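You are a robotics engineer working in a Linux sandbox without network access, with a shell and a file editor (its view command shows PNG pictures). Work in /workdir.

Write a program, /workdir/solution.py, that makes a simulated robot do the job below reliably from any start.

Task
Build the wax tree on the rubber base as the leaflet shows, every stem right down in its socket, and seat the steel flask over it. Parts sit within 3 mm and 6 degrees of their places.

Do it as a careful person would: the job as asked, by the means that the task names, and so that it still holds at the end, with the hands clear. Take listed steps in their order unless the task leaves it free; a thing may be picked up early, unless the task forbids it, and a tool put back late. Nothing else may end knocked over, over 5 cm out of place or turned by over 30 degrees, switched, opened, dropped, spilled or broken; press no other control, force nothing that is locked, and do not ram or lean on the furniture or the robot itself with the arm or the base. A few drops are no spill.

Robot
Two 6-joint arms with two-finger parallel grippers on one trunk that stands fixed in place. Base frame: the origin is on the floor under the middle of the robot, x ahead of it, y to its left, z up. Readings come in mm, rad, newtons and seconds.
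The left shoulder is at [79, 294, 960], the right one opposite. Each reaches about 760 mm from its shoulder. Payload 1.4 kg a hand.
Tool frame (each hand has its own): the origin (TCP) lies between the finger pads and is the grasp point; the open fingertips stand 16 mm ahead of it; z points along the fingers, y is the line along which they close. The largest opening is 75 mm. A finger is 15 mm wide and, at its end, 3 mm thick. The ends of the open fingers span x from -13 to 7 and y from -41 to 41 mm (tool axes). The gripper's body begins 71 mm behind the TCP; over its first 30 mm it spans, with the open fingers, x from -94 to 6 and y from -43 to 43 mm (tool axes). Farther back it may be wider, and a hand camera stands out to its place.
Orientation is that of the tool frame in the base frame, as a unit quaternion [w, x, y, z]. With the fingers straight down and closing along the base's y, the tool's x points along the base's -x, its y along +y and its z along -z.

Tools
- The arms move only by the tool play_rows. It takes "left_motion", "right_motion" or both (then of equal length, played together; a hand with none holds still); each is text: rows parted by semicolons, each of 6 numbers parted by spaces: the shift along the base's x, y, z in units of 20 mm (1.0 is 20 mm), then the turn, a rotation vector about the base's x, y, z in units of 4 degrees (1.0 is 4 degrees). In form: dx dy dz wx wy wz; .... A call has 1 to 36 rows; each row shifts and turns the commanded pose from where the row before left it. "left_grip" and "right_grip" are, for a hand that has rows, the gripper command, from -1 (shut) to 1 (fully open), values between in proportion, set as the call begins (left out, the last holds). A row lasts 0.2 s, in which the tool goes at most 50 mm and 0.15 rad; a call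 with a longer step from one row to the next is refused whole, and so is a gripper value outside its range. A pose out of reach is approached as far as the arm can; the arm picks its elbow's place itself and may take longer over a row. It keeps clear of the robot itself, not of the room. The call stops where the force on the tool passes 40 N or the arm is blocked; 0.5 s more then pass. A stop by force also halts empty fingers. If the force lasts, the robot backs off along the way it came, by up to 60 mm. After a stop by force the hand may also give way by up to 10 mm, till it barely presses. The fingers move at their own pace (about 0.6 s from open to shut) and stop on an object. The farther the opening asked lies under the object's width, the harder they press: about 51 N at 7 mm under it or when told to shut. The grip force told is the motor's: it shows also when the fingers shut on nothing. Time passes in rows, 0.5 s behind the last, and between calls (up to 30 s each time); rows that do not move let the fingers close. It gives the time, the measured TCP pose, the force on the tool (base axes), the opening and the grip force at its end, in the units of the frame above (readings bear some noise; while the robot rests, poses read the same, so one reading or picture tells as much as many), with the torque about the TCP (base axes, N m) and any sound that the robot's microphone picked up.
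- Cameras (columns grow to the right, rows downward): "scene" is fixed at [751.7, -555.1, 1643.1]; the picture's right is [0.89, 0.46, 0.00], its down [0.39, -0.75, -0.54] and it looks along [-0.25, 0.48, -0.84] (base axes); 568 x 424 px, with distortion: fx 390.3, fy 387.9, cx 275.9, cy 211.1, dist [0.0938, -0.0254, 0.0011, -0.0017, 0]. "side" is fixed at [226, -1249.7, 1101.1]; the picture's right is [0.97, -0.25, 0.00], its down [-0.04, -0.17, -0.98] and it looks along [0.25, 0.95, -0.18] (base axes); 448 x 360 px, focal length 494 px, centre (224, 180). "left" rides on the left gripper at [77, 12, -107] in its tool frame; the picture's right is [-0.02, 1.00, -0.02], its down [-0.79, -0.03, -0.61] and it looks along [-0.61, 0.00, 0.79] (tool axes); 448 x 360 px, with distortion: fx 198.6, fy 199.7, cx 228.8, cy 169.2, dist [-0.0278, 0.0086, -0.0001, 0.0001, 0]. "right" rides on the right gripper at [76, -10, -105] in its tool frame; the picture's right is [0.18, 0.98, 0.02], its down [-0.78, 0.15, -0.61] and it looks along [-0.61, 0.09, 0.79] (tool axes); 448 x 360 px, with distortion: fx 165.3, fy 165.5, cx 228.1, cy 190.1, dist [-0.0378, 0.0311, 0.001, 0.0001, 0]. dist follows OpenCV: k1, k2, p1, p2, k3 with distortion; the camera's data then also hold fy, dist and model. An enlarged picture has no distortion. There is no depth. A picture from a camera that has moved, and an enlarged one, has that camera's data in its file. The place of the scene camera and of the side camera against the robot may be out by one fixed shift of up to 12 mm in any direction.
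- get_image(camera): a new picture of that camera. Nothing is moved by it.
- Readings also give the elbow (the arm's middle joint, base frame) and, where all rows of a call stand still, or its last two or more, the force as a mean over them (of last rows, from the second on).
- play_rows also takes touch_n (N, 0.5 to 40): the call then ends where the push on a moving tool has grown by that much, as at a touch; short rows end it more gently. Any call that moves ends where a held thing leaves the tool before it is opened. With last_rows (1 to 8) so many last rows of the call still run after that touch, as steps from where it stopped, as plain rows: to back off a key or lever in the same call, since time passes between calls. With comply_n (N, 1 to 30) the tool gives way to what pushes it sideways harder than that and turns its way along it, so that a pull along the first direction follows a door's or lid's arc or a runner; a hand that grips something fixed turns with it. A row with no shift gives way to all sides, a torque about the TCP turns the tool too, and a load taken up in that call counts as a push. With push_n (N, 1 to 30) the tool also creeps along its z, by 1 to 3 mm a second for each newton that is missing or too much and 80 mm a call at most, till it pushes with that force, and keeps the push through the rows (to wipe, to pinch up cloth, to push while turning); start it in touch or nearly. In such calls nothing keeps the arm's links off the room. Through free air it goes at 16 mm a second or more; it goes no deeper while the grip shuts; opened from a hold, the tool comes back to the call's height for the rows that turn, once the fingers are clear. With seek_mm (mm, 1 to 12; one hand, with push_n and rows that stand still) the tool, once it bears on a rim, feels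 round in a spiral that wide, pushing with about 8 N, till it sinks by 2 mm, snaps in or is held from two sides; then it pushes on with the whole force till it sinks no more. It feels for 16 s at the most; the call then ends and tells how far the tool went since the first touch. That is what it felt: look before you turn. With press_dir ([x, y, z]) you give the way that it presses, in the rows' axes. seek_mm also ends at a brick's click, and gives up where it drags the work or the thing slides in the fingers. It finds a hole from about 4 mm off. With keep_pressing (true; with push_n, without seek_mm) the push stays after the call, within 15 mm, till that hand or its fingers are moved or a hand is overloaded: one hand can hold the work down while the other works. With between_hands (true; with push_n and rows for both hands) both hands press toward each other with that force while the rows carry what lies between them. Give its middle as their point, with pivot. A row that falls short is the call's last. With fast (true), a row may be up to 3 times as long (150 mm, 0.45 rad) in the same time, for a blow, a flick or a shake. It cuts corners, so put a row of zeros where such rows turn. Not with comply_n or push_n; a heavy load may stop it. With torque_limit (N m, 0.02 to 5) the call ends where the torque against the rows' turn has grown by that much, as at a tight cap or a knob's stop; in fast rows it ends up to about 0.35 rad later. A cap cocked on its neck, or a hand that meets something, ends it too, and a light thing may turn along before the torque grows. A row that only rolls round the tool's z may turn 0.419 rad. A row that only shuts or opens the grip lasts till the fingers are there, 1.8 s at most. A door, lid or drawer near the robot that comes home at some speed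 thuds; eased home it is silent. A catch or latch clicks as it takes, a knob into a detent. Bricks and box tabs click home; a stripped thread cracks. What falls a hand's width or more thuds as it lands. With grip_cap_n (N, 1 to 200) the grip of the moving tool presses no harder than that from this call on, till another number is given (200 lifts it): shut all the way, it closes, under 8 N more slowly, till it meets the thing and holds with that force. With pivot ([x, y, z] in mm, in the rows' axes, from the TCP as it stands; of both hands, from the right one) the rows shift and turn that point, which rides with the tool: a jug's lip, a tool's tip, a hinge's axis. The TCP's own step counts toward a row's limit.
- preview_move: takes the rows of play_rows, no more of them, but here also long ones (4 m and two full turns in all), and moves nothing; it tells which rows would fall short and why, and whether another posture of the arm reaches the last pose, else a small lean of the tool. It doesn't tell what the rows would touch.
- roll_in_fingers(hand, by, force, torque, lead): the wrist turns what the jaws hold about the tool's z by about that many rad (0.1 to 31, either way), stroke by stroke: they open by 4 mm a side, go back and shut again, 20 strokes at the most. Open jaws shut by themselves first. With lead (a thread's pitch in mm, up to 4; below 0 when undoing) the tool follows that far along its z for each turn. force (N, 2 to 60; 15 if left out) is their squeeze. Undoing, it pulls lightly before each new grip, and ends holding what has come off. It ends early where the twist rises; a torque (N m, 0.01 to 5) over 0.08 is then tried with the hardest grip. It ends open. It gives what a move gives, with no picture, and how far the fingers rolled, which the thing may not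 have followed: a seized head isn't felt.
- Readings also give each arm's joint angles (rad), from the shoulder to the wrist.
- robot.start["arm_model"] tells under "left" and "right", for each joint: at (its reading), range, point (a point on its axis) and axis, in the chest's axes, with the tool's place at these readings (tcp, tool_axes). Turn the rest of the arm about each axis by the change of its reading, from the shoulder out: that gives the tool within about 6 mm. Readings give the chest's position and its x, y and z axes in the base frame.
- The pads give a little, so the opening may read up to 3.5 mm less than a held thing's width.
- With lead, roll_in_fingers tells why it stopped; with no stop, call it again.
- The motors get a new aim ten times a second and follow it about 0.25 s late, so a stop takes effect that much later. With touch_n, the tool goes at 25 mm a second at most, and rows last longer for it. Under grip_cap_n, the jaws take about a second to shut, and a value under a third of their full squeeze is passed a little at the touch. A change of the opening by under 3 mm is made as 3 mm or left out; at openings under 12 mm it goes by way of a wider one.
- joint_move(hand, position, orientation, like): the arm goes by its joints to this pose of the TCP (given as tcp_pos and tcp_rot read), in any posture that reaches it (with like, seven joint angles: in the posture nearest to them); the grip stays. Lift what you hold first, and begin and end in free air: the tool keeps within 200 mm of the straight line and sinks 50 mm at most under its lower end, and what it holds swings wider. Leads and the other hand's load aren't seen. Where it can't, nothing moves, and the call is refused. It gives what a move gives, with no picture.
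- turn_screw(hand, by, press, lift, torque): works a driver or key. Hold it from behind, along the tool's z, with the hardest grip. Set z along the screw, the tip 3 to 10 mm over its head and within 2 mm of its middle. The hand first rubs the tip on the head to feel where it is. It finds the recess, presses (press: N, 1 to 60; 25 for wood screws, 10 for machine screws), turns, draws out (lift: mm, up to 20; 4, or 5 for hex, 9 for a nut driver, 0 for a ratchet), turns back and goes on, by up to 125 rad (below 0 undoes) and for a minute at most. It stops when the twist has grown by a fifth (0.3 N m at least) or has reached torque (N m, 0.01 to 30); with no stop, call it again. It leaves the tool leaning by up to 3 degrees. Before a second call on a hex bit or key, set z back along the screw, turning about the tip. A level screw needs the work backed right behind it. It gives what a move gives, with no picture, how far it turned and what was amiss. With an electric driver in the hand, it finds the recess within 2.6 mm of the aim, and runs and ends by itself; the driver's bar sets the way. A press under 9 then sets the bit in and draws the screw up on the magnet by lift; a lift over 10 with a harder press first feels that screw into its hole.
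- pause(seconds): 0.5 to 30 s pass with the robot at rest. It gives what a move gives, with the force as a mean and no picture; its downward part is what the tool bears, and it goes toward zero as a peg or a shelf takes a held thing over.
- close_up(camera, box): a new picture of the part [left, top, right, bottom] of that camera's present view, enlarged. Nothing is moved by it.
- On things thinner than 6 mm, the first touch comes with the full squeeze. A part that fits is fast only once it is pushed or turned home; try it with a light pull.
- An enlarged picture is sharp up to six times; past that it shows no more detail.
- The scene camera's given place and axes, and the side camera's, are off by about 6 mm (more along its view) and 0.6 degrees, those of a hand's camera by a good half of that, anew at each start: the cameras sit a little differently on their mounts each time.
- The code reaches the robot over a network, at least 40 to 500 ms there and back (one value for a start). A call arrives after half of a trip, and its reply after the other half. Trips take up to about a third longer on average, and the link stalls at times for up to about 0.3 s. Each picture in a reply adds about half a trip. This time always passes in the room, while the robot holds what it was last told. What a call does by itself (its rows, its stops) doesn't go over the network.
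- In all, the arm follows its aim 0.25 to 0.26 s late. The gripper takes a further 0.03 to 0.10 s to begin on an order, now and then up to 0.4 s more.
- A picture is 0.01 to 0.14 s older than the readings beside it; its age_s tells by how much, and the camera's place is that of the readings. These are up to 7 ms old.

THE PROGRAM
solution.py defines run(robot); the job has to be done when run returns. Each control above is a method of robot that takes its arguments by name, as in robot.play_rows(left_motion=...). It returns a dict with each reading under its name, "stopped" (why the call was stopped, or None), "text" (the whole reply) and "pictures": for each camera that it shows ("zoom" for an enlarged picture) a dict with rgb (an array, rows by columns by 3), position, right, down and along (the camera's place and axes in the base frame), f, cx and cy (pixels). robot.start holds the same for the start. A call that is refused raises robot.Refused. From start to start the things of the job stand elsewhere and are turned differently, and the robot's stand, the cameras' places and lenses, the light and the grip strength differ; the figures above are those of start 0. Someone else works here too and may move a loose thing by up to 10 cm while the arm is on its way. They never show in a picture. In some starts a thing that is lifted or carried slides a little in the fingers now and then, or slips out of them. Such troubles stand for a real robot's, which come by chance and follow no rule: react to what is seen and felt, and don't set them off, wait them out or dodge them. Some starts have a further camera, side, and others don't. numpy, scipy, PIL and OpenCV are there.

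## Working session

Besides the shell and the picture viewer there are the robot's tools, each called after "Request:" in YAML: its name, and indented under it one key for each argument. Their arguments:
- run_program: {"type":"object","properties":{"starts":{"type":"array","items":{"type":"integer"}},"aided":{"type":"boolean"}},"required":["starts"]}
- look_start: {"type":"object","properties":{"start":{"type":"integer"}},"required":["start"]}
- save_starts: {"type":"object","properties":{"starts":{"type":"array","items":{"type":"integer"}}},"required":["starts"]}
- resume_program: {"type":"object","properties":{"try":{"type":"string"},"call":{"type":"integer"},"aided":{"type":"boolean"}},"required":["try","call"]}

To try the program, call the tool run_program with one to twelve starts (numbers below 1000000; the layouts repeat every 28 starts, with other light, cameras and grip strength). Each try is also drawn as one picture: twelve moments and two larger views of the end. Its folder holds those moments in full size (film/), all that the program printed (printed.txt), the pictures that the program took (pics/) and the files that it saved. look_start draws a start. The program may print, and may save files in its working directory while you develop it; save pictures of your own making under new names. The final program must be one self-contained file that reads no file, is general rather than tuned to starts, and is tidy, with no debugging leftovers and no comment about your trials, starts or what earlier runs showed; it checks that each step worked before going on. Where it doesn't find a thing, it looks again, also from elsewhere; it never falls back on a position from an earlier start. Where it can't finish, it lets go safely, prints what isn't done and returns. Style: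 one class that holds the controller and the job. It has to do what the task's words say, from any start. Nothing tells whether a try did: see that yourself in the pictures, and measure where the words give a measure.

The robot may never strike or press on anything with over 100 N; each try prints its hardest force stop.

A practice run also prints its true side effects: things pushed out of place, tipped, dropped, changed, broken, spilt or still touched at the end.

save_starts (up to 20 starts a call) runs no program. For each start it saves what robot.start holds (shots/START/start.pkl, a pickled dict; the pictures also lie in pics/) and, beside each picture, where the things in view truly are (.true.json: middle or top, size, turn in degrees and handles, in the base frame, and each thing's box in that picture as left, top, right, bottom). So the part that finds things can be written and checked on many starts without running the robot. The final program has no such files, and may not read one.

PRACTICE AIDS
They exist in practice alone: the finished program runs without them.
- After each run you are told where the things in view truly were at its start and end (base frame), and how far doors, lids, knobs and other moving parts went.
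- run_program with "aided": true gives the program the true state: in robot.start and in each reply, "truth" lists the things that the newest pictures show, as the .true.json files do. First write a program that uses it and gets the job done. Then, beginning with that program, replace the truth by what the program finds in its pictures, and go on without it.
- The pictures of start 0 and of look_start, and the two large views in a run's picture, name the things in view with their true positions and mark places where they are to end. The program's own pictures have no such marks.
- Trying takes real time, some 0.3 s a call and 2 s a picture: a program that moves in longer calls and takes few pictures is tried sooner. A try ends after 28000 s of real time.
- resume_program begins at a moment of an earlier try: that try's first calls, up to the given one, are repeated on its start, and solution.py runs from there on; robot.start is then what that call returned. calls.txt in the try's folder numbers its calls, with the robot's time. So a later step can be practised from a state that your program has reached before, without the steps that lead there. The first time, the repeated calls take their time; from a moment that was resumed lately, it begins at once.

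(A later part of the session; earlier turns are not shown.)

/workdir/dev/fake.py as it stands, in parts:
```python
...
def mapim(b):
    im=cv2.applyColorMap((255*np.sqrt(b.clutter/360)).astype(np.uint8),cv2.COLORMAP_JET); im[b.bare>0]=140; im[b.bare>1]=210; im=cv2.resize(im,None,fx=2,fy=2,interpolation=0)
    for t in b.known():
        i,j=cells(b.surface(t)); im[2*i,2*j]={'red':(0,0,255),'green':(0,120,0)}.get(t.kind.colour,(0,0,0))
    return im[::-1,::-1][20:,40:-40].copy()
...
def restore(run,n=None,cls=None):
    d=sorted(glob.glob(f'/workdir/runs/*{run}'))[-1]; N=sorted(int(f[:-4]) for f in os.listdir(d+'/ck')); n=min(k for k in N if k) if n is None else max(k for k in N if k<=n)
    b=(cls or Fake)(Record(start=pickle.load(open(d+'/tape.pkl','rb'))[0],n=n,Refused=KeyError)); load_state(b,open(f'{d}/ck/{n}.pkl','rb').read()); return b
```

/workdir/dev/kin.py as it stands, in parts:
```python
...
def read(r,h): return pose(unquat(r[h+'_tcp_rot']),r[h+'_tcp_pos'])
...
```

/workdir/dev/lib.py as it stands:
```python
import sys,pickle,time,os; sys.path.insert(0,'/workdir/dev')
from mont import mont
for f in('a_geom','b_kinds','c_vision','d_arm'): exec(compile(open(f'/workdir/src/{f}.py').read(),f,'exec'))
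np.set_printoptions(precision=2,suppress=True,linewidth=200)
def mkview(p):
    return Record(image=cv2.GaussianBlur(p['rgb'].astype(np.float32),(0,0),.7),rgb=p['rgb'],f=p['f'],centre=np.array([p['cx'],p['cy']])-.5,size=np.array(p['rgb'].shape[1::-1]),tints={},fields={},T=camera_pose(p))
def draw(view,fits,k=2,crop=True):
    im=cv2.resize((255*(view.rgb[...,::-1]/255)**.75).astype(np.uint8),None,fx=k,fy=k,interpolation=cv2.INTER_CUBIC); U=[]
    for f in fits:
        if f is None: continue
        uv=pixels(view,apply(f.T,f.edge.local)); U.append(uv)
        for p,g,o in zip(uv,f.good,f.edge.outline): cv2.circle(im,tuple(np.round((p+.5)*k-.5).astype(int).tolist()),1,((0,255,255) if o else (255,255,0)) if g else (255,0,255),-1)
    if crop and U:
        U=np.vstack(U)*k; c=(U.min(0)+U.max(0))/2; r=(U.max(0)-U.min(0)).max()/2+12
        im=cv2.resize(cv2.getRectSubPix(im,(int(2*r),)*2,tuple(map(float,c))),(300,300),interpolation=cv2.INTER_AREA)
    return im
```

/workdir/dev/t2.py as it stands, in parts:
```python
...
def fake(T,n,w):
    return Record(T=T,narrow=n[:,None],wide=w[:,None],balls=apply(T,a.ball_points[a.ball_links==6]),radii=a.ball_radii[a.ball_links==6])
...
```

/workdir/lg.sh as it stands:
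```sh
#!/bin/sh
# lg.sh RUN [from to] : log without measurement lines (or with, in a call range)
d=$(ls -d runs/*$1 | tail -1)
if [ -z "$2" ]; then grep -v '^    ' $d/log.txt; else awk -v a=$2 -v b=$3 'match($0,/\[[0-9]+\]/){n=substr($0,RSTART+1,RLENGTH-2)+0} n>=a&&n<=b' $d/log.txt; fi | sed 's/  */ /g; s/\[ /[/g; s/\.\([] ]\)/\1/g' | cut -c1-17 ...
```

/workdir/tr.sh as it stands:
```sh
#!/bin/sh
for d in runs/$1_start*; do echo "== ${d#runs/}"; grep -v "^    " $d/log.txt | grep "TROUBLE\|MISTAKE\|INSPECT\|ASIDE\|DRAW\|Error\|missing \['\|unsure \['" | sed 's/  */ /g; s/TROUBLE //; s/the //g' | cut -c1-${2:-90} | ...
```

```bash
cd /workdir && ./tr.sh 035 70; cat dev/fake.py | head -60; cat dev/film.py dev/why2.py
```

```text
== 035_start33
[114] base is not where it was;[234] sprue does not go in;[379] sprue does not go in;ASIDE wide band 0.9703871328540422;[982] a wide band was missing;[988] wide band lies otherwise than it seemed;ASIDE wide band 1.3477889349444783;[1019] a wide band was missing;ASIDE wide band 1.150797461234244;[1048] a wide band was missing;[1057] wide band lies otherwise than it seemed;KeyError: 'gave up';
== 035_start44
MISTAKE signet ring [404. 185. 741.] False;missing [] unsure ['flask', 'solitaire', 'solitaire'];[466] signet ring is not where it was;ASIDE wide band 1.0646216999165623;[903] a wide band was missing;ASIDE wide band 0.9607195018549978;[932] a wide band was missing;ASIDE wide band 0.9663484477467611;[958] a wide band was missing;ASIDE wide band 1.0019482966457498;[984] a wide band was missing;ASIDE wide band 1.0112410770513116;[1009] a wide band was missing;KeyError: 'gave up';
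== 035_start45
missing [] unsure ['solitaire', 'wide band', 'solitaire', 'wide band'];[614] hub is not where it was;[693] wide band is not where it was;ASIDE wide band 0.9683992781116223;INSPECT wide band;ASIDE wide band 0.9601742279161763;ASIDE wide band 0.955162076890154;[821] a wide band was missing;[1004] hub is not where it was;[1021] hub is not where it was;[1200] left hand does not get round solitaire;[1232] solitaire is not where it was;INSPECT solitaire;ASIDE solitaire 0.9413167467607909;[1326] solitaire is not where it was;[1410] hub is not where it was;ASIDE solitaire 1.040415798481757;[1431] a solitaire was missing;[1477] solitaire is not where it was;[1491] solitaire is not where it was;[1524] solitaire is not where it was;ASIDE solitaire 1.0655859421023721;KeyError: 'gave up';
== 035_start47
MISTAKE sprue [ 713. -186. 820.] False;INSPECT signet ring;DRAW signet ring [758. 65. 750.] left 0.0 [ -0. 0.6 0.8 3.7 -13.6 9.1];INSPECT signet ring;DRAW signet ring [743. 76. 750.] left 0.0 [ -0.2 0.5 0.8 3.7 -13.7 9.2;INSPECT signet ring;DRAW signet ring [720. 91. 750.] left 0.0 [ 0.2 0.7 0.7 9.8 -12.7 9.8];INSPECT signet ring;DRAW signet ring [675. 75. 750.] left 0.0 [-0.8 0.1 0.5 9. 11.3 8.6] p;INSPECT signet ring;DRAW signet ring [702. 230. 749.] left 0.0 [-0. 0.9 0.5 14.6 -7. 10.9];[737] signet ring is not where it was;INSPECT signet ring;DRAW signet ring [703. 230. 749.] left 0.0 [-0. 0.9 0.5 14.6 -7. 10.9];[761] left arm does not reach that far;DRAW signet ring [704. 231. 751.] left 0.0 [ 0.2 0.7 0.7 9.8 -12.7 9.8;[859] signet ring is not where it was;[983] wide band lies otherwise than it seemed;[996] left hand does not get round wide band;[1019] left arm was stopped: stopped in row 11 (left hand): held thing;[1088] wide band lies otherwise than it seemed;INSPECT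 wide band;INSPECT wide band;[1103] no hand can take wide band;INSPECT wide band;[1110] no hand can take wide band;INSPECT wide band;[1116] no hand can take wide band;INSPECT wide band;[1122] no hand can take wide band;KeyError: 'gave up';
== 035_start48
MISTAKE wide band [ 375. -579. 755.] False;MISTAKE signet ring [249. 332. 735.] False;missing ['signet ring'] unsure [];[267] hub is not where it was;[492] hub does not go in;[778] a signet ring was missing;[799] left hand did not get hold of signet ring;ASIDE signet ring 1.6742468562409;[857] a signet ring was missing;[1134] wide band is not where it was;[1311] a wide band was missing;[1318] wide band is not where it was;INSPECT wide band;[1399] a wide band was missing;INSPECT wide band;[1417] a wide band was missing;KeyError: 'gave up';
== 035_start49
missing [] unsure ['solitaire', 'solitaire'];INSPECT signet ring;INSPECT signet ring;[499] no hand can take signet ring;INSPECT signet ring;[504] no hand can take signet ring;INSPECT signet ring;[508] no hand can take signet ring;INSPECT signet ring;[512] no hand can take signet ring;INSPECT signet ring;[515] no hand can take signet ring;KeyError: 'gave up';
== 035_start50
[739] wide band is not where it was;[1085] flask is not where it was;[1098] base is not to be seen;[1134] base is not to be seen;[1173] base is not to be seen;[1212] base is not to be seen;ASIDE flask 1.1759691710967832;KeyError: 'gave up';
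== 035_start51
missing [] unsure ['solitaire', 'solitaire'];[310] right hand did not get hold of signet ring;[325] signet ring is not where it was;[365] signet ring is not where it was;[393] signet ring is not where it was;[503] signet ring is not where it was;ASIDE signet ring 1.8227675750224779;KeyError: 'gave up';
== 035_start53
[151] hub is not where it was;INSPECT signet ring;ASIDE wide band 1.028610504494393;[820] a wide band was missing;ASIDE wide band 0.9668730313094956;[847] a wide band was missing;ASIDE wide band 0.9537539713336997;[886] a wide band was missing;ASIDE wide band 0.9727144613297319;[925] a wide band was missing;ASIDE wide band 0.9877744509276215;[961] a wide band was missing;KeyError: 'gave up';
== 035_start54
[362] signet ring is not where it was;
== 035_start55
missing [] unsure ['sprue'];[428] left hand does not get round signet ring;[442] left hand does not get round signet ring;[473] left arm does not reach that far;[493] left hand does not get round signet ring;[510] left hand does not get round signet ring;KeyError: 'gave up';
== 035_start74
missing [] unsure ['solitaire', 'signet ring'];INSPECT signet ring;DRAW signet ring [689. 23. 743.] left 0.0 [ 0.9 0.4 -0.1 8.9 -11. 8.4];INSPECT signet ring;INSPECT signet ring;[561] no hand can take signet ring;INSPECT signet ring;[567] no hand can take signet ring;INSPECT signet ring;[572] no hand can take signet ring;INSPECT signet ring;[575] no hand can take signet ring;INSPECT signet ring;[581] no hand can take signet ring;KeyError: 'gave up';
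# offline builder with ideal perception, from surveyed states
exec(open('/workdir/dev/lib.py').read())
import glob,traceback
def log(*a):
    if VERB: print(*a,flush=True)
VERB=0
exec(compile(''.join(open(f).read() for f in sorted(glob.glob('/workdir/src/[e-y]_*.py'))),'cls','exec'))
def thaw(d,cls=WaxTreeBuilder):
    S,W=pickle.load(open(d+'/state.pkl','rb')); st=pickle.load(open(d+'/tape.pkl','rb'))[0]
    b=cls(Record(start=st,n=0,Refused=KeyError)); b.doubt=S['doubt']
    for f,s in zip(b.frames,S['frames']):
        for k,v in s.items(): setattr(f,k,(None if v is None else b.frames[v]) if k=='parent' else f.kind.rests[1 if f.kind is SPRUE else v] if k=='rest' else v if v.ndim else v.item())
    for a in b.arms: b.refresh(a)
    b.surveyed=True
    for t in b.things: t.sure, t.witness = t.found, np.zeros(3)
    for name,rgb,f,c,T,_ in W:
        cam=Record(parent=b.bench,T=T,slot=slice(0,6),motion=np.eye(6))
        b.chart(Record(image=cv2.GaussianBlur(cv2.resize(rgb,None,fx=2,fy=2).astype(np.float32),(0,0),.7),f=f,centre=c,size=2*np.array(rgb.shape[1::-1]),camera=cam))
    return b
def mapim(b):
    im=cv2.applyColorMap((255*np.sqrt(b.clutter/360)).astype(np.uint8),cv2.COLORMAP_JET); im[b.bare>0]=140; im[b.bare>1]=210; im=cv2.resize(im,None,fx=2,fy=2,interpolation=0)
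    for t in b.known():
        i,j=cells(b.surface(t)); im[2*i,2*j]={'red':(0,0,255),'green':(0,120,0)}.get(t.kind.colour,(0,0,0))
    return im[::-1,::-1][20:,40:-40].copy()
class Fake(WaxTreeBuilder):
    reply={'left_gripper_force':0,'right_gripper_force':0}
    def play(s,arm,aims,**k):
        s.robot.n+=1; s.rows=getattr(s,'rows',0)+len(aims); arm.errors*=0; arm.trim=np.zeros(6); arm.read=np.array(arm.goal); s.refresh(arm)
        if leeway(arm,arm.goal)<-.03: log('LIMIT',arm.name,arm.goal)
        g=k.get(arm.name+'_grip')
        if g is not None: arm.width=(g+1)*37.5 if g>-1 else s.closing
    def look(s,cam,things): s.robot.n+=1; return np.ones(len(things),bool)
    def grasp(s,arm,thing,grip): s.closing=grip.width; super().grasp(arm,thing,grip)
    def check_turn(s,t): pass
    def scan(s,c): pass
    def get_bearings(s,c,n): pass
    def draw(s,t,arm,hook,pull):
        s.search=lambda k:0; super().draw(t,arm,hook,pull); del s.search; t.found=t.sure=True; t.T=shift(pull)@t.T
    def read_hole(s,c): return True
    def find_in_hand(s,a): return True
    def checkpoint(s):
        if s.failures>2: raise KeyError('gave up')
    def note_arrival(s,*a): pass
    def note_fit(s,*a): pass
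    def slide(s,arm,T,pace=4): super().slide(arm,T,pace)
_d=open('/workdir/dev/debug.py').read(); exec(_d[_d.index('import io, zlib'):_d.index('LOG = open')])
def restore(run,n=None,cls=None):
    d=sorted(glob.glob(f'/workdir/runs/*{run}'))[-1]; N=sorted(int(f[:-4]) for f in os.listdir(d+'/ck')); n=min(k for k in N if k) if n is None else max(k for k in N if k<=n)
    b=(cls or Fake)(Record(start=pickle.load(open(d+'/tape.pkl','rb'))[0],n=n,Refused=KeyError)); load_state(b,open(f'{d}/ck/{n}.pkl','rb').read()); return b
import sys,pickle,cv2,numpy as np,glob
sys.path.insert(0,'/workdir/dev')
# film.py RUN cols scale a-b c d-e
d=sorted(glob.glob(f'/workdir/runs/*{sys.argv[1]}'))[-1]; F=pickle.load(open(d+'/film.pkl','rb')); cols=int(sys.argv[2]); k=float(sys.argv[3]); sel=[]
for a in sys.argv[4:]:
    r=[int(x) for x in a.split('-')]; sel+=[n for n in sorted(F) if r[0]<=n<=r[-1]]
W,H=int(448*k),int(360*k); out=np.zeros((H*((len(sel)+cols-1)//cols),W*cols,3),np.uint8)
for i,n in enumerate(sel):
    im=cv2.imdecode(np.frombuffer(F[n][1],np.uint8),1); s=min(W/im.shape[1],H/im.shape[0]); im=cv2.resize(im,None,fx=s,fy=s,interpolation=cv2.INTER_AREA if s<1 else cv2.INTER_CUBIC)[:H,:W].copy()
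    t=f'{n} {F[n][0]}'; m=int(W/7)
    for j in range(0,len(t),m):
        for c,w in(((0,0,0),2),((255,255,255),1)): cv2.putText(im,t[j:j+m],(2,11+12*(j//m)),0,.38,c,w,cv2.LINE_AA)
    out[i//cols*H:i//cols*H+im.shape[0],i%cols*W:i%cols*W+im.shape[1]]=im
cv2.imwrite('/workdir/v/a.png',out); print(d,len(sel))
exec(open('/workdir/dev/fake.py').read())
b=restore(sys.argv[1],int(sys.argv[2]))
for t in b.known():
    if not t.kind.name.startswith(sys.argv[3]) or t.seated: continue
    a=b.arms_for(t)[0]; k=t.kind; T=b.world(t); print(T[:3,3].round(),np.linalg.norm((T[:3,3]-a.foot)[:2]).round())
    tools=(T@k.twins[:,None]@k.grips.T).reshape(-1,4,4); R=lambda v:np.resize(v,len(tools)); own=R(own_costs(k))
    oroom=R(hand_distance(open_hand(k.grips.T,k.grips.width+9,k.grips.opening-9),studs(k.shape,k.shape.radius/12)).min(1))
    st=joints(a,np.array([tools,tools@shift(-STANDOFF*Z),shift(30*Z)@tools])); lw=leeway(a,st); I=np.flatnonzero((lw[0]>-.05)&(tools[:,2,2]<-.2))
    if not len(I): continue
    C=np.array([b.clearance(bulk(a,q[I],R(k.grips.width)[I],R(k.grips.width+k.grips.opening)[I]),b.obstacles(t)) for q in st])
    for n in np.argsort(-np.minimum(C[:,0].min(0),oroom[I]))[:7]:
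        i=I[n]; print(' p',round(np.arcsin(-tools[i,2,2])/DEG),st[0,i].round(2),'lw',lw[:,i].round(2),'w',R(k.grips.width)[i],'own',oroom[i].round(1),'room',C[:,0,n].round(),'dip',C[:,1,n].round())
```

```bash
cd /workdir && export OMP_NUM_THREADS=1 OPENBLAS_NUM_THREADS=1; ./lg.sh 035_start49 | tail -22 | cut -c1-150; python3 dev/why2.py 035_start49 512 signet; ls runs/035_start49 runs/035_start49/film; cat > /tmp/m.py <<'E'
exec(open('/workdir/dev/fake.py').read())
ims=[]
for r,n in (('035_start49',512),('035_start74',575)):
    b=restore(r,n); ims.append(mapim(b))
cv2.imwrite('/workdir/v/a.png',np.hstack(ims))
E
python3 /tmp/m.py
```

```text
costs [1000] [1000]
INSPECT signet ring
 bearings left 1 1
TROUBLE [508] no hand can take the signet ring
 ck [508]
costs [1000] [1000]
INSPECT signet ring
 bearings left 1 1
TROUBLE [512] no hand can take the signet ring
 ck [512]
costs [1000] [1000]
INSPECT signet ring
 bearings left 1 1
TROUBLE [515] no hand can take the signet ring
 ck [515]
Traceback (most recent call last):
 File "solution.py", line 2267, in run
 File "solution.py", line 2275, in main
 File "solution.py", line 2138, in build
 File "solution.py", line 2230, in checkpoint
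KeyError: 'gave up'

[520. 477. 733.] 493.0
 p 86 [ 0.48 -0.4   0.69  1.26  0.07 -1.3 ] lw [0.49 0.41 0.42] w 3.0 own 4.6 room [ 5. 40. 35.] dip [133. 128. 129.]
 p 76 [ 0.41 -0.46  0.8   1.19  0.25 -1.35] lw [0.57 0.49 0.5 ] w 3.0 own 4.6 room [ 5. 38. 35.] dip [127. 122. 123.]
 p 66 [ 0.35 -0.49  0.86  1.14  0.42 -1.41] lw [0.62 0.53 0.55] w 3.0 own 4.6 room [ 4. 36. 34.] dip [125. 120. 120.]
 p 56 [ 0.29 -0.48  0.89  1.11  0.6  -1.47] lw [0.61 0.54 0.57] w 3.0 own 4.6 room [ 4. 33. 34.] dip [125. 121. 120.]
 p 86 [ 0.47 -0.4   0.7   1.26  0.07 -1.3 ] lw [0.5  0.41 0.42] w 3.0 own 4.6 room [ 4. 39. 34.] dip [133. 128. 128.]
 p 84 [ 0.53 -0.31  0.54  1.37 -0.09 -1.24] lw [0.39 0.29 0.31] w 3.0 own 4.6 room [ 4. 39. 34.] dip [142. 138. 138.]
 p 66 [ 0.35 -0.56  1.01  0.95  0.39 -1.18] lw [0.81 0.73 0.73] w 3.0 own 4.0 room [ 4. 36. 34.] dip [118. 111. 113.]
runs/035_start49:
arr.pkl
calls.txt
cases.pkl
ck
film
film.pkl
film.png
log.txt
meas.pkl
pics
printed.txt
solution.py
tape.pkl

runs/035_start49/film:
00_0s.png
01_24s.png
02_57s.png
03_81s.png
04_124s.png
05_175s.png
06_220s.png
07_314s.png
08_395s.png
09_494s.png
10_698s.png
11_767s.png
```

View /workdir/v/a.png

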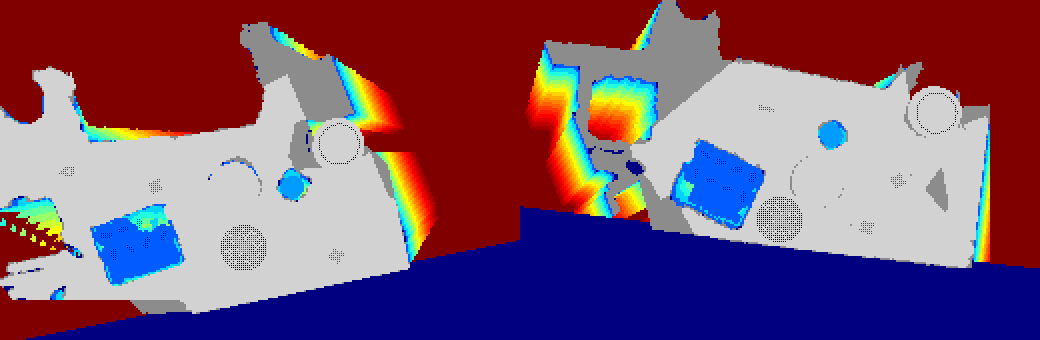

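```bash
cd /workdir && python3 - <<'E'
import cv2,numpy as np,glob
a=cv2.imread('runs/035_start49/film/11_767s.png'); print(a.shape)
ims=[cv2.imread(f'shots/49/pics/000_{c}.png') for c in ('scene','left')]
ims[1]=cv2.resize(ims[1],(528,424))
cv2.imwrite('v/a.png',np.hstack(ims))
E
ls runs/035_start49/pics | tail -5; cat runs/035_start49/printed.txt | tail -30 | cut -c1-300
```

```text
(400, 640, 3)
562_zoom.png
563_zoom.json
563_zoom.png
564_zoom.json
564_zoom.png
Not done (no hand can take the signet ring). Not in place: flask, hub, hub, wide band, solitaire, wide band, solitaire, wide band, solitaire, signet ring, wide band, solitaire.
KeyError: 'gave up'
seated 5 calls 518 time 960 wait 797
```

View /workdir/v/a.png

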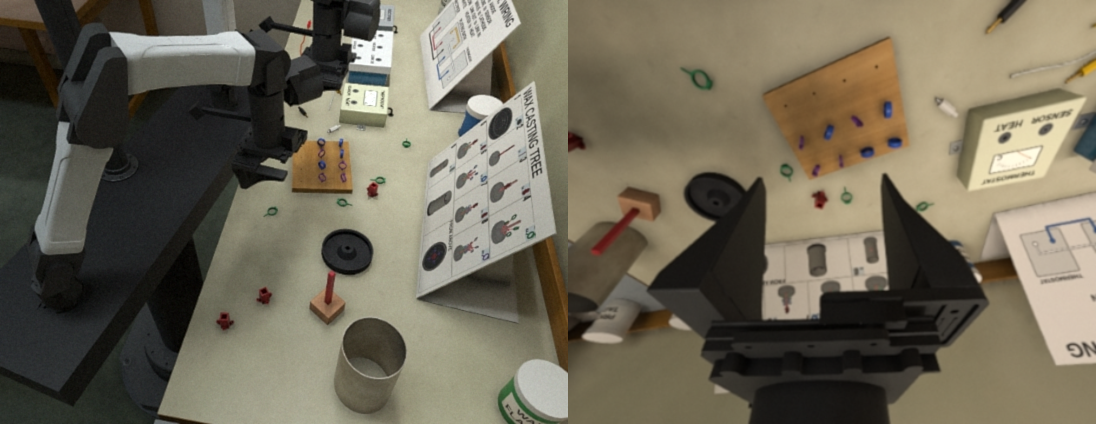

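```bash
cd /workdir && ./lg.sh 035_start51 275 400 | grep -v identify | cut -c1-130
```

```text
 [276] left base q0.79 n547 s0/0 m0 [0.6 0.3 0.3 0 0 0.3]
 [276] left sprue q0.82 n119 s0/0 m1 [0.3 -0.1 -0.3 -0.1 0.3 -0.4]
 [276] left hub q0.97 n168 s0/0 m0 [-0 -0.3 -0.1 0.5 0 0 ]
 [277] right base q0.90 n526 s0/0 m0 [0.1 0 -0.1 0 -0 0 ]
 [277] right sprue q0.79 n104 s0/0 m1 [-0 0.2 -0.1 -0 -0.4 0.4]
 [277] right hub q0.91 n165 s0/0 m2 [2.6 -0.1 -0.5 -0.3 0 -0 ]
 fit [277] [0.2 0.2 58.3] [0.1 0.1 0.2] F [-0 0 1] lag [0.8 0.5 0.3]
 [279] left base q0.77 n608 s0/0 m0 [-0.4 0.5 0.4 -0 0.1 0.1]
 [279] left sprue q0.78 n110 s0/0 m1 [0.1 -0.1 0 -0.6 0.3 -0.4]
 [279] left hub q0.99 n148 s0/0 m0 [-0 -0.4 -0.2 0.5 -0 0 ]
 [280] right base q0.90 n536 s0/0 m0 [0.1 -0.2 -0.2 0 -0 0.1]
 [280] right sprue q0.75 n99 s0/0 m1 [0 -0.1 0.2 -0 -0.6 0.2]
 [280] right hub q0.83 n143 s0/0 m3 [2.8 -0.4 -1 -0.4 -0 -0 ]
 fit [280] [0.3 0 38.3] [0.5 -0.4 0.4] F [1 0 0] lag [0.2 0.7 -0.3]
 [282] left base q0.81 n559 s0/0 m0 [-0.8 0.5 0.4 0 0.1 0.1]
 [282] left sprue q0.56 n95 s0/0 m2 NO [-0.3 -0.3 0.2 -1.4 -0.1 -0.9]
 [282] left hub q0.98 n146 s0/0 m1 [-0.1 -0.6 -0.4 0.5 0.1 0 ]
 [283] right base q0.95 n519 s0/0 m0 [0.4 -0.2 -0.2 0 -0 0 ]
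 [283] right sprue q0.84 n110 s0/0 m2 [0 -0.3 0.4 -0 -0.8 -0 ]
 [283] right hub q0.63 n115 s0/0 m3*** [1.5 -0.2 -1.8 -1.7 -0.3 0.1]
 fit [283] [0.9 -0 18.4] [-0.8 1 0 ] F [-0 0 1] lag [-1 0.4 -0.4]
 [285] left base q0.87 n516 s0/0 m2 [-2 -0.1 0.3 -0.1 -0.1 -0.2]
 [285] left sprue q0.65 n107 s0/0 m1*** [1 -0.2 -0 -1 0.6 -0.8]
 [285] left hub q0.88 n130 s0/0 m3 [-0.1 1 0.8 1.3 0.1 -0.3]
 [286] right base q0.92 n481 s0/0 m2 [1.5 -0.3 -0.2 0 -0 0.2]
 [286] right sprue q0.79 n70 s0/0 m1 [-0.2 -0.3 0.4 -0 -0 -0.3]
 [286] right hub q0.79 n133 s0/0 m2* [-1.4 -1.1 2.2 -1.1 -1.7 -0.7]
 fit [286] [1 -0.6 1.1] [-1 -2.1 0.3] F [-1 1 0] lag [-1.6 1.1 -0.2]
 [290] left base q0.79 n512 s0/0 m1 [-1.6 0.6 0.3 -0.1 -0.1 -0 ]
 [290] left sprue q1.00 n137 s0/0 m1 [0.5 -0.2 -0.3 -0.5 0.7 0.1]
 [290] left hub q0.89 n153 s0/0 m2 [-0.7 -0.7 -1.4 0.1 1.1 -0.2]
 [291] right base q0.90 n488 s0/0 m1 [1.4 -0.5 -0.2 0 -0 0.2]
 [291] right sprue q0.95 n125 s0/0 m5 [-0 1.3 -1.4 -0 -0.1 0 ]
 [291] right hub q0.61 n144 s0/0 m2** [-0.9 -0.1 0.9 0 0.1 -0.3]
 fit [291] [0.4 -0.6 0.4] [-0.8 -1 -0.1] F [1 -1 -1] lag [2.1 -0.6 -0.3]
 ck [291]
costs [16 16 15 32] [15 15 17 26]
PICK signet ring [297 48 740] right 3.0 [1 -0 -0.2 25.6 -0 11.3] pitch 86
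 turn 0.0 0 0.0 0.0
 [299] right signet - NO 
 [300] left signet q0.89 n170 s15/15 m25* [34.4 -9.1 4.8 2.9 1.5 -1.3]
 dock [300] 0 [-2.9 10.3 -34.4] [5 2 -1] F [0 0 2]
 [302] right signet - NO 
 [303] left signet q0.88 n109 s16/16 m0 [-0.3 -1 1.2 0 0.5 -0.1]
 dock [303] 9 [-0.2 -0.8 0.2] [0 -0 1] F [-1 -1 2]
 [305] right signet - NO 
 [306] left signet q0.89 n113 s15/15 m1 [-0.3 -2.1 2.6 0.2 -0.2 -0.3]
 dock [306] 0 [-0.4 -0.2 -3.8] [0 -0 1] F [-1 0 3]
 closed 0.0 0.2
TROUBLE [310] the right hand did not get hold of the signet ring
 ck [310]
SEARCH signet ring
 [311] left wide b - NO 
 bearings left False 1
 [316] left finger q0.88 n176 s16/16 m6 [0.4 -3.6 -1 1.7 0.3 -3.1]
costs [17 18 16 43] [16 16 18 18]
PICK signet ring [303 48 741] right 3.0 [1 -0.2 -0.2 25.2 -4.1 11.4] pitch 85
 turn 1.82 0 1.82 0.82
 [321] right signet - NO 
 [322] left signet q0.88 n174 s16/16 m2 [-0.6 -4.2 5.3 0.3 -0.1 -0.4]
 dock [322] 0 [1.6 1.1 -33.7] [0 0 -0] F [0 -0 0]
 [324] right signet - NO 
 [325] left signet q0.57 n75 s15/15 m0 NO [0.1 1.1 -1 -0.5 -0 -0.5]
TROUBLE [325] the signet ring is not where it was
 ck [325]
SEARCH signet ring
 [327] left wide b - NO 
 bearings left False 1
 [340] right wide b q0.85 n106 s0/0 m1 [6.5 0.8 5.5 0.5 -0.7 0.2]
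 [341] right solita q0.88 n220 s0/0 m2 [-1.3 1.1 0.7 0.6 -0.2 0.3]
 [342] right wide b q0.89 n96 s0/0 m0 [2.3 0.3 -0.9 0.1 -0.1 0.1]
 bearings right 3 3
 [346] right finger q0.91 n341 s30/30 m0 [0 -0.2 -0 -0.2 0 -0.5]
costs [27 43 18 31] [18 43 43 27]
PICK signet ring [602 176 740] left 4.4 [-0.8 -0.5 0.4 5 9.3 14.5] pitch 55
 turn 3.8 0 3.8 1.33
 [352] left signet q1.00 n36 s0/0 m14 [-12.4 -19.1 -6.5 0.9 0.3 -2.6]
 [353] right signet q0.87 n180 s13/13 m1 [2.4 -3.1 1.6 -0 -0.3 -0.2]
 dock [353] 0 [-7.4 0.6 -44.9] [-1 -1 2] F [1 -0 1]
 [355] left signet q0.79 n315 s39/39 m7 [-1.2 2.7 -4.2 0.9 -1.8 0.3]
 [356] right signet q0.67 n120 s0/0 m0** [0.2 -0.3 -0.5 -0 0.4 -0 ]
 dock [356] 9 [2.4 -0.7 1.4] [-0 -0 -2] F [0 -1 0]
 [358] left signet q0.39 n167 s39/39 m20 NO [0.4 4.1 -1.4 2.2 1.1 -3.8]
 [359] right signet q0.63 n100 s0/0 m2*** [1.5 0.2 1.5 -0 2.3 0 ]
 dock [359] 0 [-2.1 -0.1 -4.6] [1 -1 1] F [-3 -0 2]
 [361] left signet q0.77 n306 s40/40 m8 [-2.5 2.7 -4.4 0.7 -2.5 0.5]
 [362] right signet q0.69 n128 s0/0 m3** [-0.9 0.2 0.5 -0.1 0 -0.2]
 dock [362] 9 [1.3 -0.2 1.3] [-0 -0 -3] F [1 1 1]
 [364] left signet q0.17 n105 s0/40 m1 NO [-1.3 0.3 -0.7 0.5 1.1 -1.1]
 [365] right signet q0.48 n77 s0/0 m3 NO [2.4 0.2 1.1 0 2.1 0.1]
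TROUBLE [365] the signet ring is not where it was
 ck [365]
SEARCH signet ring
 [367] left wide b q0.92 n216 s0/0 m9 [5.6 -2 4.2 -1.2 -0.9 0.4]
 [368] left flask q0.97 n302 s0/0 m7 [-3.2 2.8 -1.7 0.5 -0.4 -0.3]
 [369] left signet q0.86 n319 s29/29 m9 [-1.1 1.8 1.3 0.2 -0.2 -1.1]
 [370] left hub q0.84 n287 s0/0 m1 [0.7 2.6 -0 0 -0.1 0 ]
 bearings left 4 4
 [373] left finger q0.96 n273 s28/28 m0 [-0 0.2 -0 0.1 0 -0.2]
costs [25 20 18 40] [21 43 43 18]
PICK signet ring [590 110 740] left 3.0 [0.7 0.2 -0.6 20.9 4.1 2.3] pitch 56
 turn 3.6 0 3.6 1.34
 [379] left signet q0.90 n363 s22/22 m3 [1.5 1.2 1.6 -0.2 -0 -0.5]
 [380] right signet q0.80 n206 s30/30 m2 [2.2 -2.9 2.2 -0.4 -0.6 0.4]
 dock [380] 0 [-8.1 -2.2 -40.7] [1 -1 -0] F [1 -1 1]
 [382] left signet q0.80 n367 s16/21 m2 [-1.2 1.2 2 -0.1 0.2 -0.4]
 [383] right signet q0.88 n201 s9/9 m2 [-3.9 -1.3 -1.6 0.1 0 -0 ]
 dock [383] 9 [4 -0.6 1.3] [0 0 0] F [2 -0 1]
 [385] left signet q0.81 n416 s20/24 m1 [0.1 0.4 1.7 -0.1 -0 -0 ]
 [386] right signet q0.85 n217 s31/31 m2 [-3.9 -1.3 -1.8 -0 0.1 -0.1]
 dock [386] 9 [0.1 -0.2 0.3] [0 0 -0] F [-3 1 2]
 [388] left signet q0.71 n360 s16/21 m1** [-0.2 0.3 1.4 -0.1 0.2 -0.1]
 [389] right signet q0.87 n202 s5/5 m2 [-4.1 -1.3 -1.9 0.1 0.1 0 ]
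 dock [389] 0 [-0.2 0.4 -1.6] [0 0 -0] F [-0 0 3]
 closed 2.0 19.1
 [392] left signet q0.43 n247 s0/4 m17 NO [4.3 1.2 3 -2.8 17.6 -1.9]
 [393] right signet q0.43 n128 s0/20 m3 NO [0.9 -2.9 -2.8 -1.2 3.1 0.5]
TROUBLE [393] the signet ring is not where it was
 ck [393]
 turn 2.39 7 3.3 1.17
 [396] left signet q0.82 n308 s3/3 m1 [-0.9 0.7 1.6 -1.5 -2.3 -0.9]
 [397] right signet q0.78 n203 s7/9 m3 [-1.2 -2 -0.8 -0.5 -0 0.6]
 direct inf passing inf
SET signet ring [425 60 740.98] left
 [400] left signet q0.88 n389 s2/3 m5 [-0.5 1 2.6 0 -0.4 0.2]
```

```bash
cd /workdir && python3 dev/film.py 035_start51 4 0.62 299-306 324-325 355-359 364-365 392-393
```

```text
/workdir/runs/035_start51 16
```

View /workdir/v/a.png

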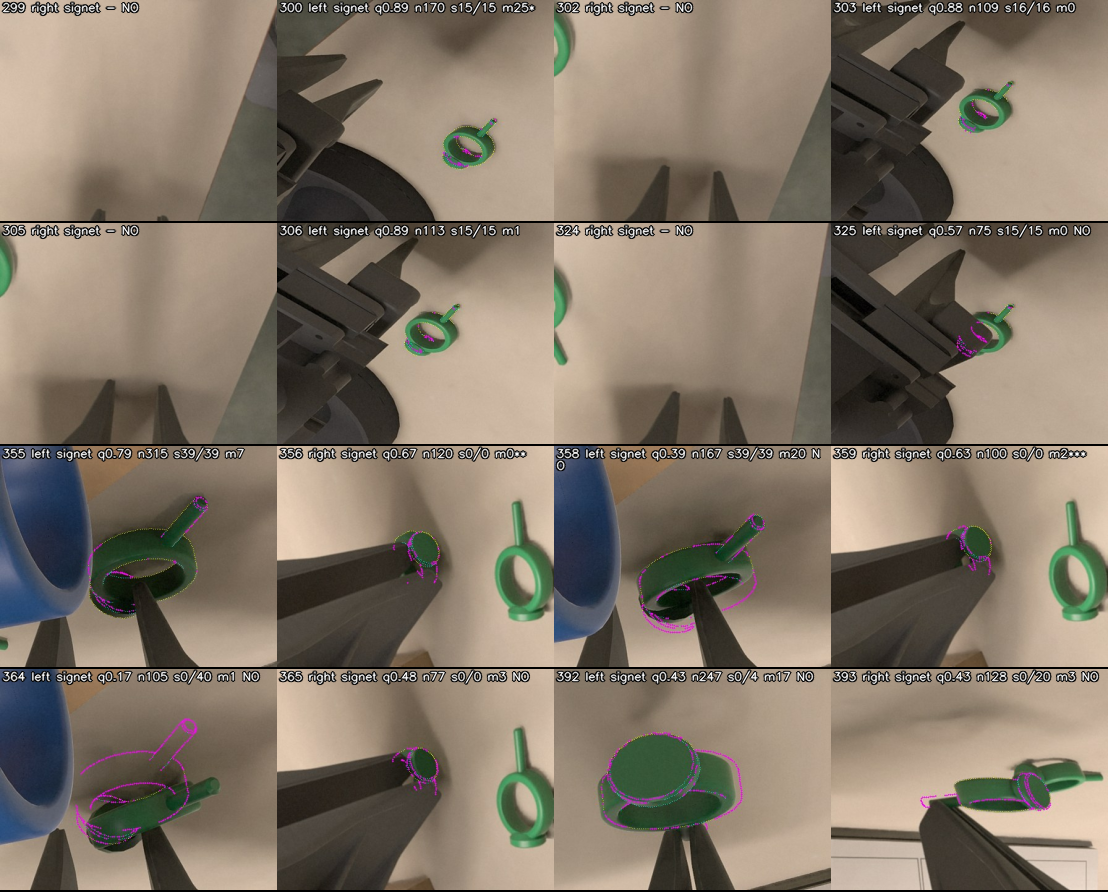

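```bash
cd /workdir && ./lg.sh 035_start55 405 445 | grep -v identify | cut -c1-130;  python3 dev/film.py 035_start55 4 0.62 418-428
```

```text
 [405] right hub q0.71 n170 s0/0 m1** [-0.3 -1.1 0.4 -0 -0.1 -0.4]
 [405] right signet q0.79 n181 s12/12 m1 [0.8 -0 -1.1 -0 0.1 0 ]
 [406] left hub q0.92 n368 s0/0 m0 [-0 0.2 0.1 -0.1 -0 0.1]
 [406] left signet q0.84 n109 s27/27 m1 [0.4 0.8 0.6 -0.1 -0.2 -0.1]
 fit [406] [0.1 0.5 10.1] [0.1 -0.4 -0.1] F [0 -1 -0] lag [0.2 0.4 -0.5]
 [408] right hub q0.65 n110 s0/0 m1** [0.5 -0.7 -0.3 0.4 -0.2 -0.4]
 [408] right signet q0.81 n182 s0/0 m1 [1 -0.1 -1.4 -0.2 0.2 -0.2]
 [409] left hub q0.92 n376 s0/0 m1 [0.2 0.4 0.1 -0.4 0.1 0.2]
 [409] left signet q0.85 n86 s6/6 m1* [0.1 0.8 1.1 0.1 -1.7 -1.8]
 fit [409] [-0 -0.1 2.7] [-0.5 -1.6 -1.4] F [-0 -1 1] lag [0.3 -0 -0.6]
 [411] right hub q0.72 n97 s0/0 m0** [0.1 -0.7 0 0.2 -0 -0.9]
 [411] right signet q0.80 n170 s0/0 m3 [1 -0.1 -1.5 -0.4 2 0.3]
 [412] left hub q0.91 n385 s0/0 m1 [0.3 0.1 0.1 -0.3 -0.1 -0.1]
 [412] left signet q0.78 n70 s0/0 m0* [0.4 0.6 0.2 0.9 -1.9 1.1]
 fit [412] [0.2 -0.1 -0.1] [1 -0 2.2] F [-3 -2 2] lag [-0.4 -0.4 -1.8]
 [416] right hub q0.76 n259 s0/0 m1 [1.3 1.1 -0.2 -0.6 0.3 0.3]
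 [416] right signet q0.72 n192 s0/0 m6** [-4.1 0.8 4.3 -0.5 -6.2 -1.9]
 [417] left hub q0.92 n379 s0/0 m1 [-0.2 -0.2 0.4 -0.1 -0.1 -0.4]
 [417] left signet q0.78 n255 s1/1 m2 [-1.5 -2 -1.1 0.4 0.1 0.5]
 fit [417] [0.8 0.4 0.3] [1.1 -6.1 0.8] F [1 0 -0] lag [1.7 -1.4 0.8]
 ck [417]
costs [42] [42]
PICK signet ring [614 247 733] left 4.4 [-0.7 -0.5 0.6 5 9.3 14.5] pitch 45
 turn 1.88 1 1.91 0.74
 [424] left signet - NO 
 [425] right signet q0.90 n173 s13/13 m3 [6.6 -2 1.6 -0.6 0.3 0.3]
 dock [425] 0 [1.3 0.7 -35.9] [0 0 1] F [-2 -0 1]
 [427] left signet - NO 
 [428] right signet q0.84 n142 s0/0 m2 [2.2 -2.9 -4.3 -0.3 -0.1 -0.2]
 dock [428] 9 [-8.2 1.2 -6 ] [-1 1 -1] F [2 -1 10]
TROUBLE [428] the left hand does not get round the signet ring
 ck [428]
costs [43] [43]
PICK signet ring [614 247 733] left 4.4 [-0.7 -0.5 0.6 5 9.3 14.5] pitch 44
 turn 1.69 0 1.69 0.47
 [435] left signet - NO 
 [436] right signet q0.77 n242 s18/18 m1 [2.1 0.1 -2 0.2 0.3 0.8]
 dock [436] 0 [0.7 -1.1 -31.6] [1 0 -0] F [0 -2 3]
 [438] left signet - NO 
 [439] right signet q0.75 n249 s19/19 m1* [-0.2 -1.7 -2.8 -0.1 0.2 0.2]
 dock [439] 9 [-6.9 3.8 -8.9] [-1 1 0] F [2 -1 8]
 [441] left signet - NO 
 [442] right signet q0.72 n237 s19/19 m1** [-0.2 -1.7 -3 0 -0.1 0.1]
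 dock [442] 9 [-5.5 1.2 -8.3] [-1 1 -1] F [0 -2 11]
TROUBLE [442] the left hand does not get round the signet ring
 ck [442]
costs [47] [47]
PICK signet ring [614 247 733] left 4.4 [-0.8 -0.5 0.3 2 9.3 13.8] pitch 64
 turn 2.78 0 2.78 1.32
/workdir/runs/035_start55 4
```

View /workdir/v/a.png

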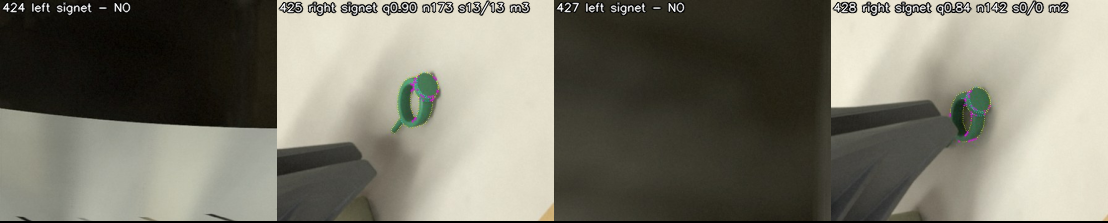

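```bash
cd /workdir && export OMP_NUM_THREADS=1; cat > dev/ov.py <<'E'
# ov.py RUN:call ... : start scene + last film frame + map
exec(open('/workdir/dev/fake.py').read())
rows=[]
for a in sys.argv[1:]:
    r,n=a.split(':'); b=restore(r,int(n)); d=sorted(glob.glob(f'/workdir/runs/*{r}'))[-1]
    sc=b.robot.start['pictures']['scene']['rgb'][...,::-1]; f=cv2.imread(sorted(glob.glob(d+'/film/*'))[-2])
    rows.append(np.hstack([cv2.resize(i,(int(i.shape[1]*300/i.shape[0]),300),interpolation=cv2.INTER_AREA) for i in (sc,f,mapim(b))]))
W=max(r.shape[1] for r in rows)
cv2.imwrite('/workdir/v/a.png',np.vstack([np.pad(r,((0,0),(0,W-r.shape[1]),(0,0))) for r in rows]))
E
python3 dev/ov.py 035_start55:428 035_start47:1088 035_start48:1134
```

```text
(no output)
```

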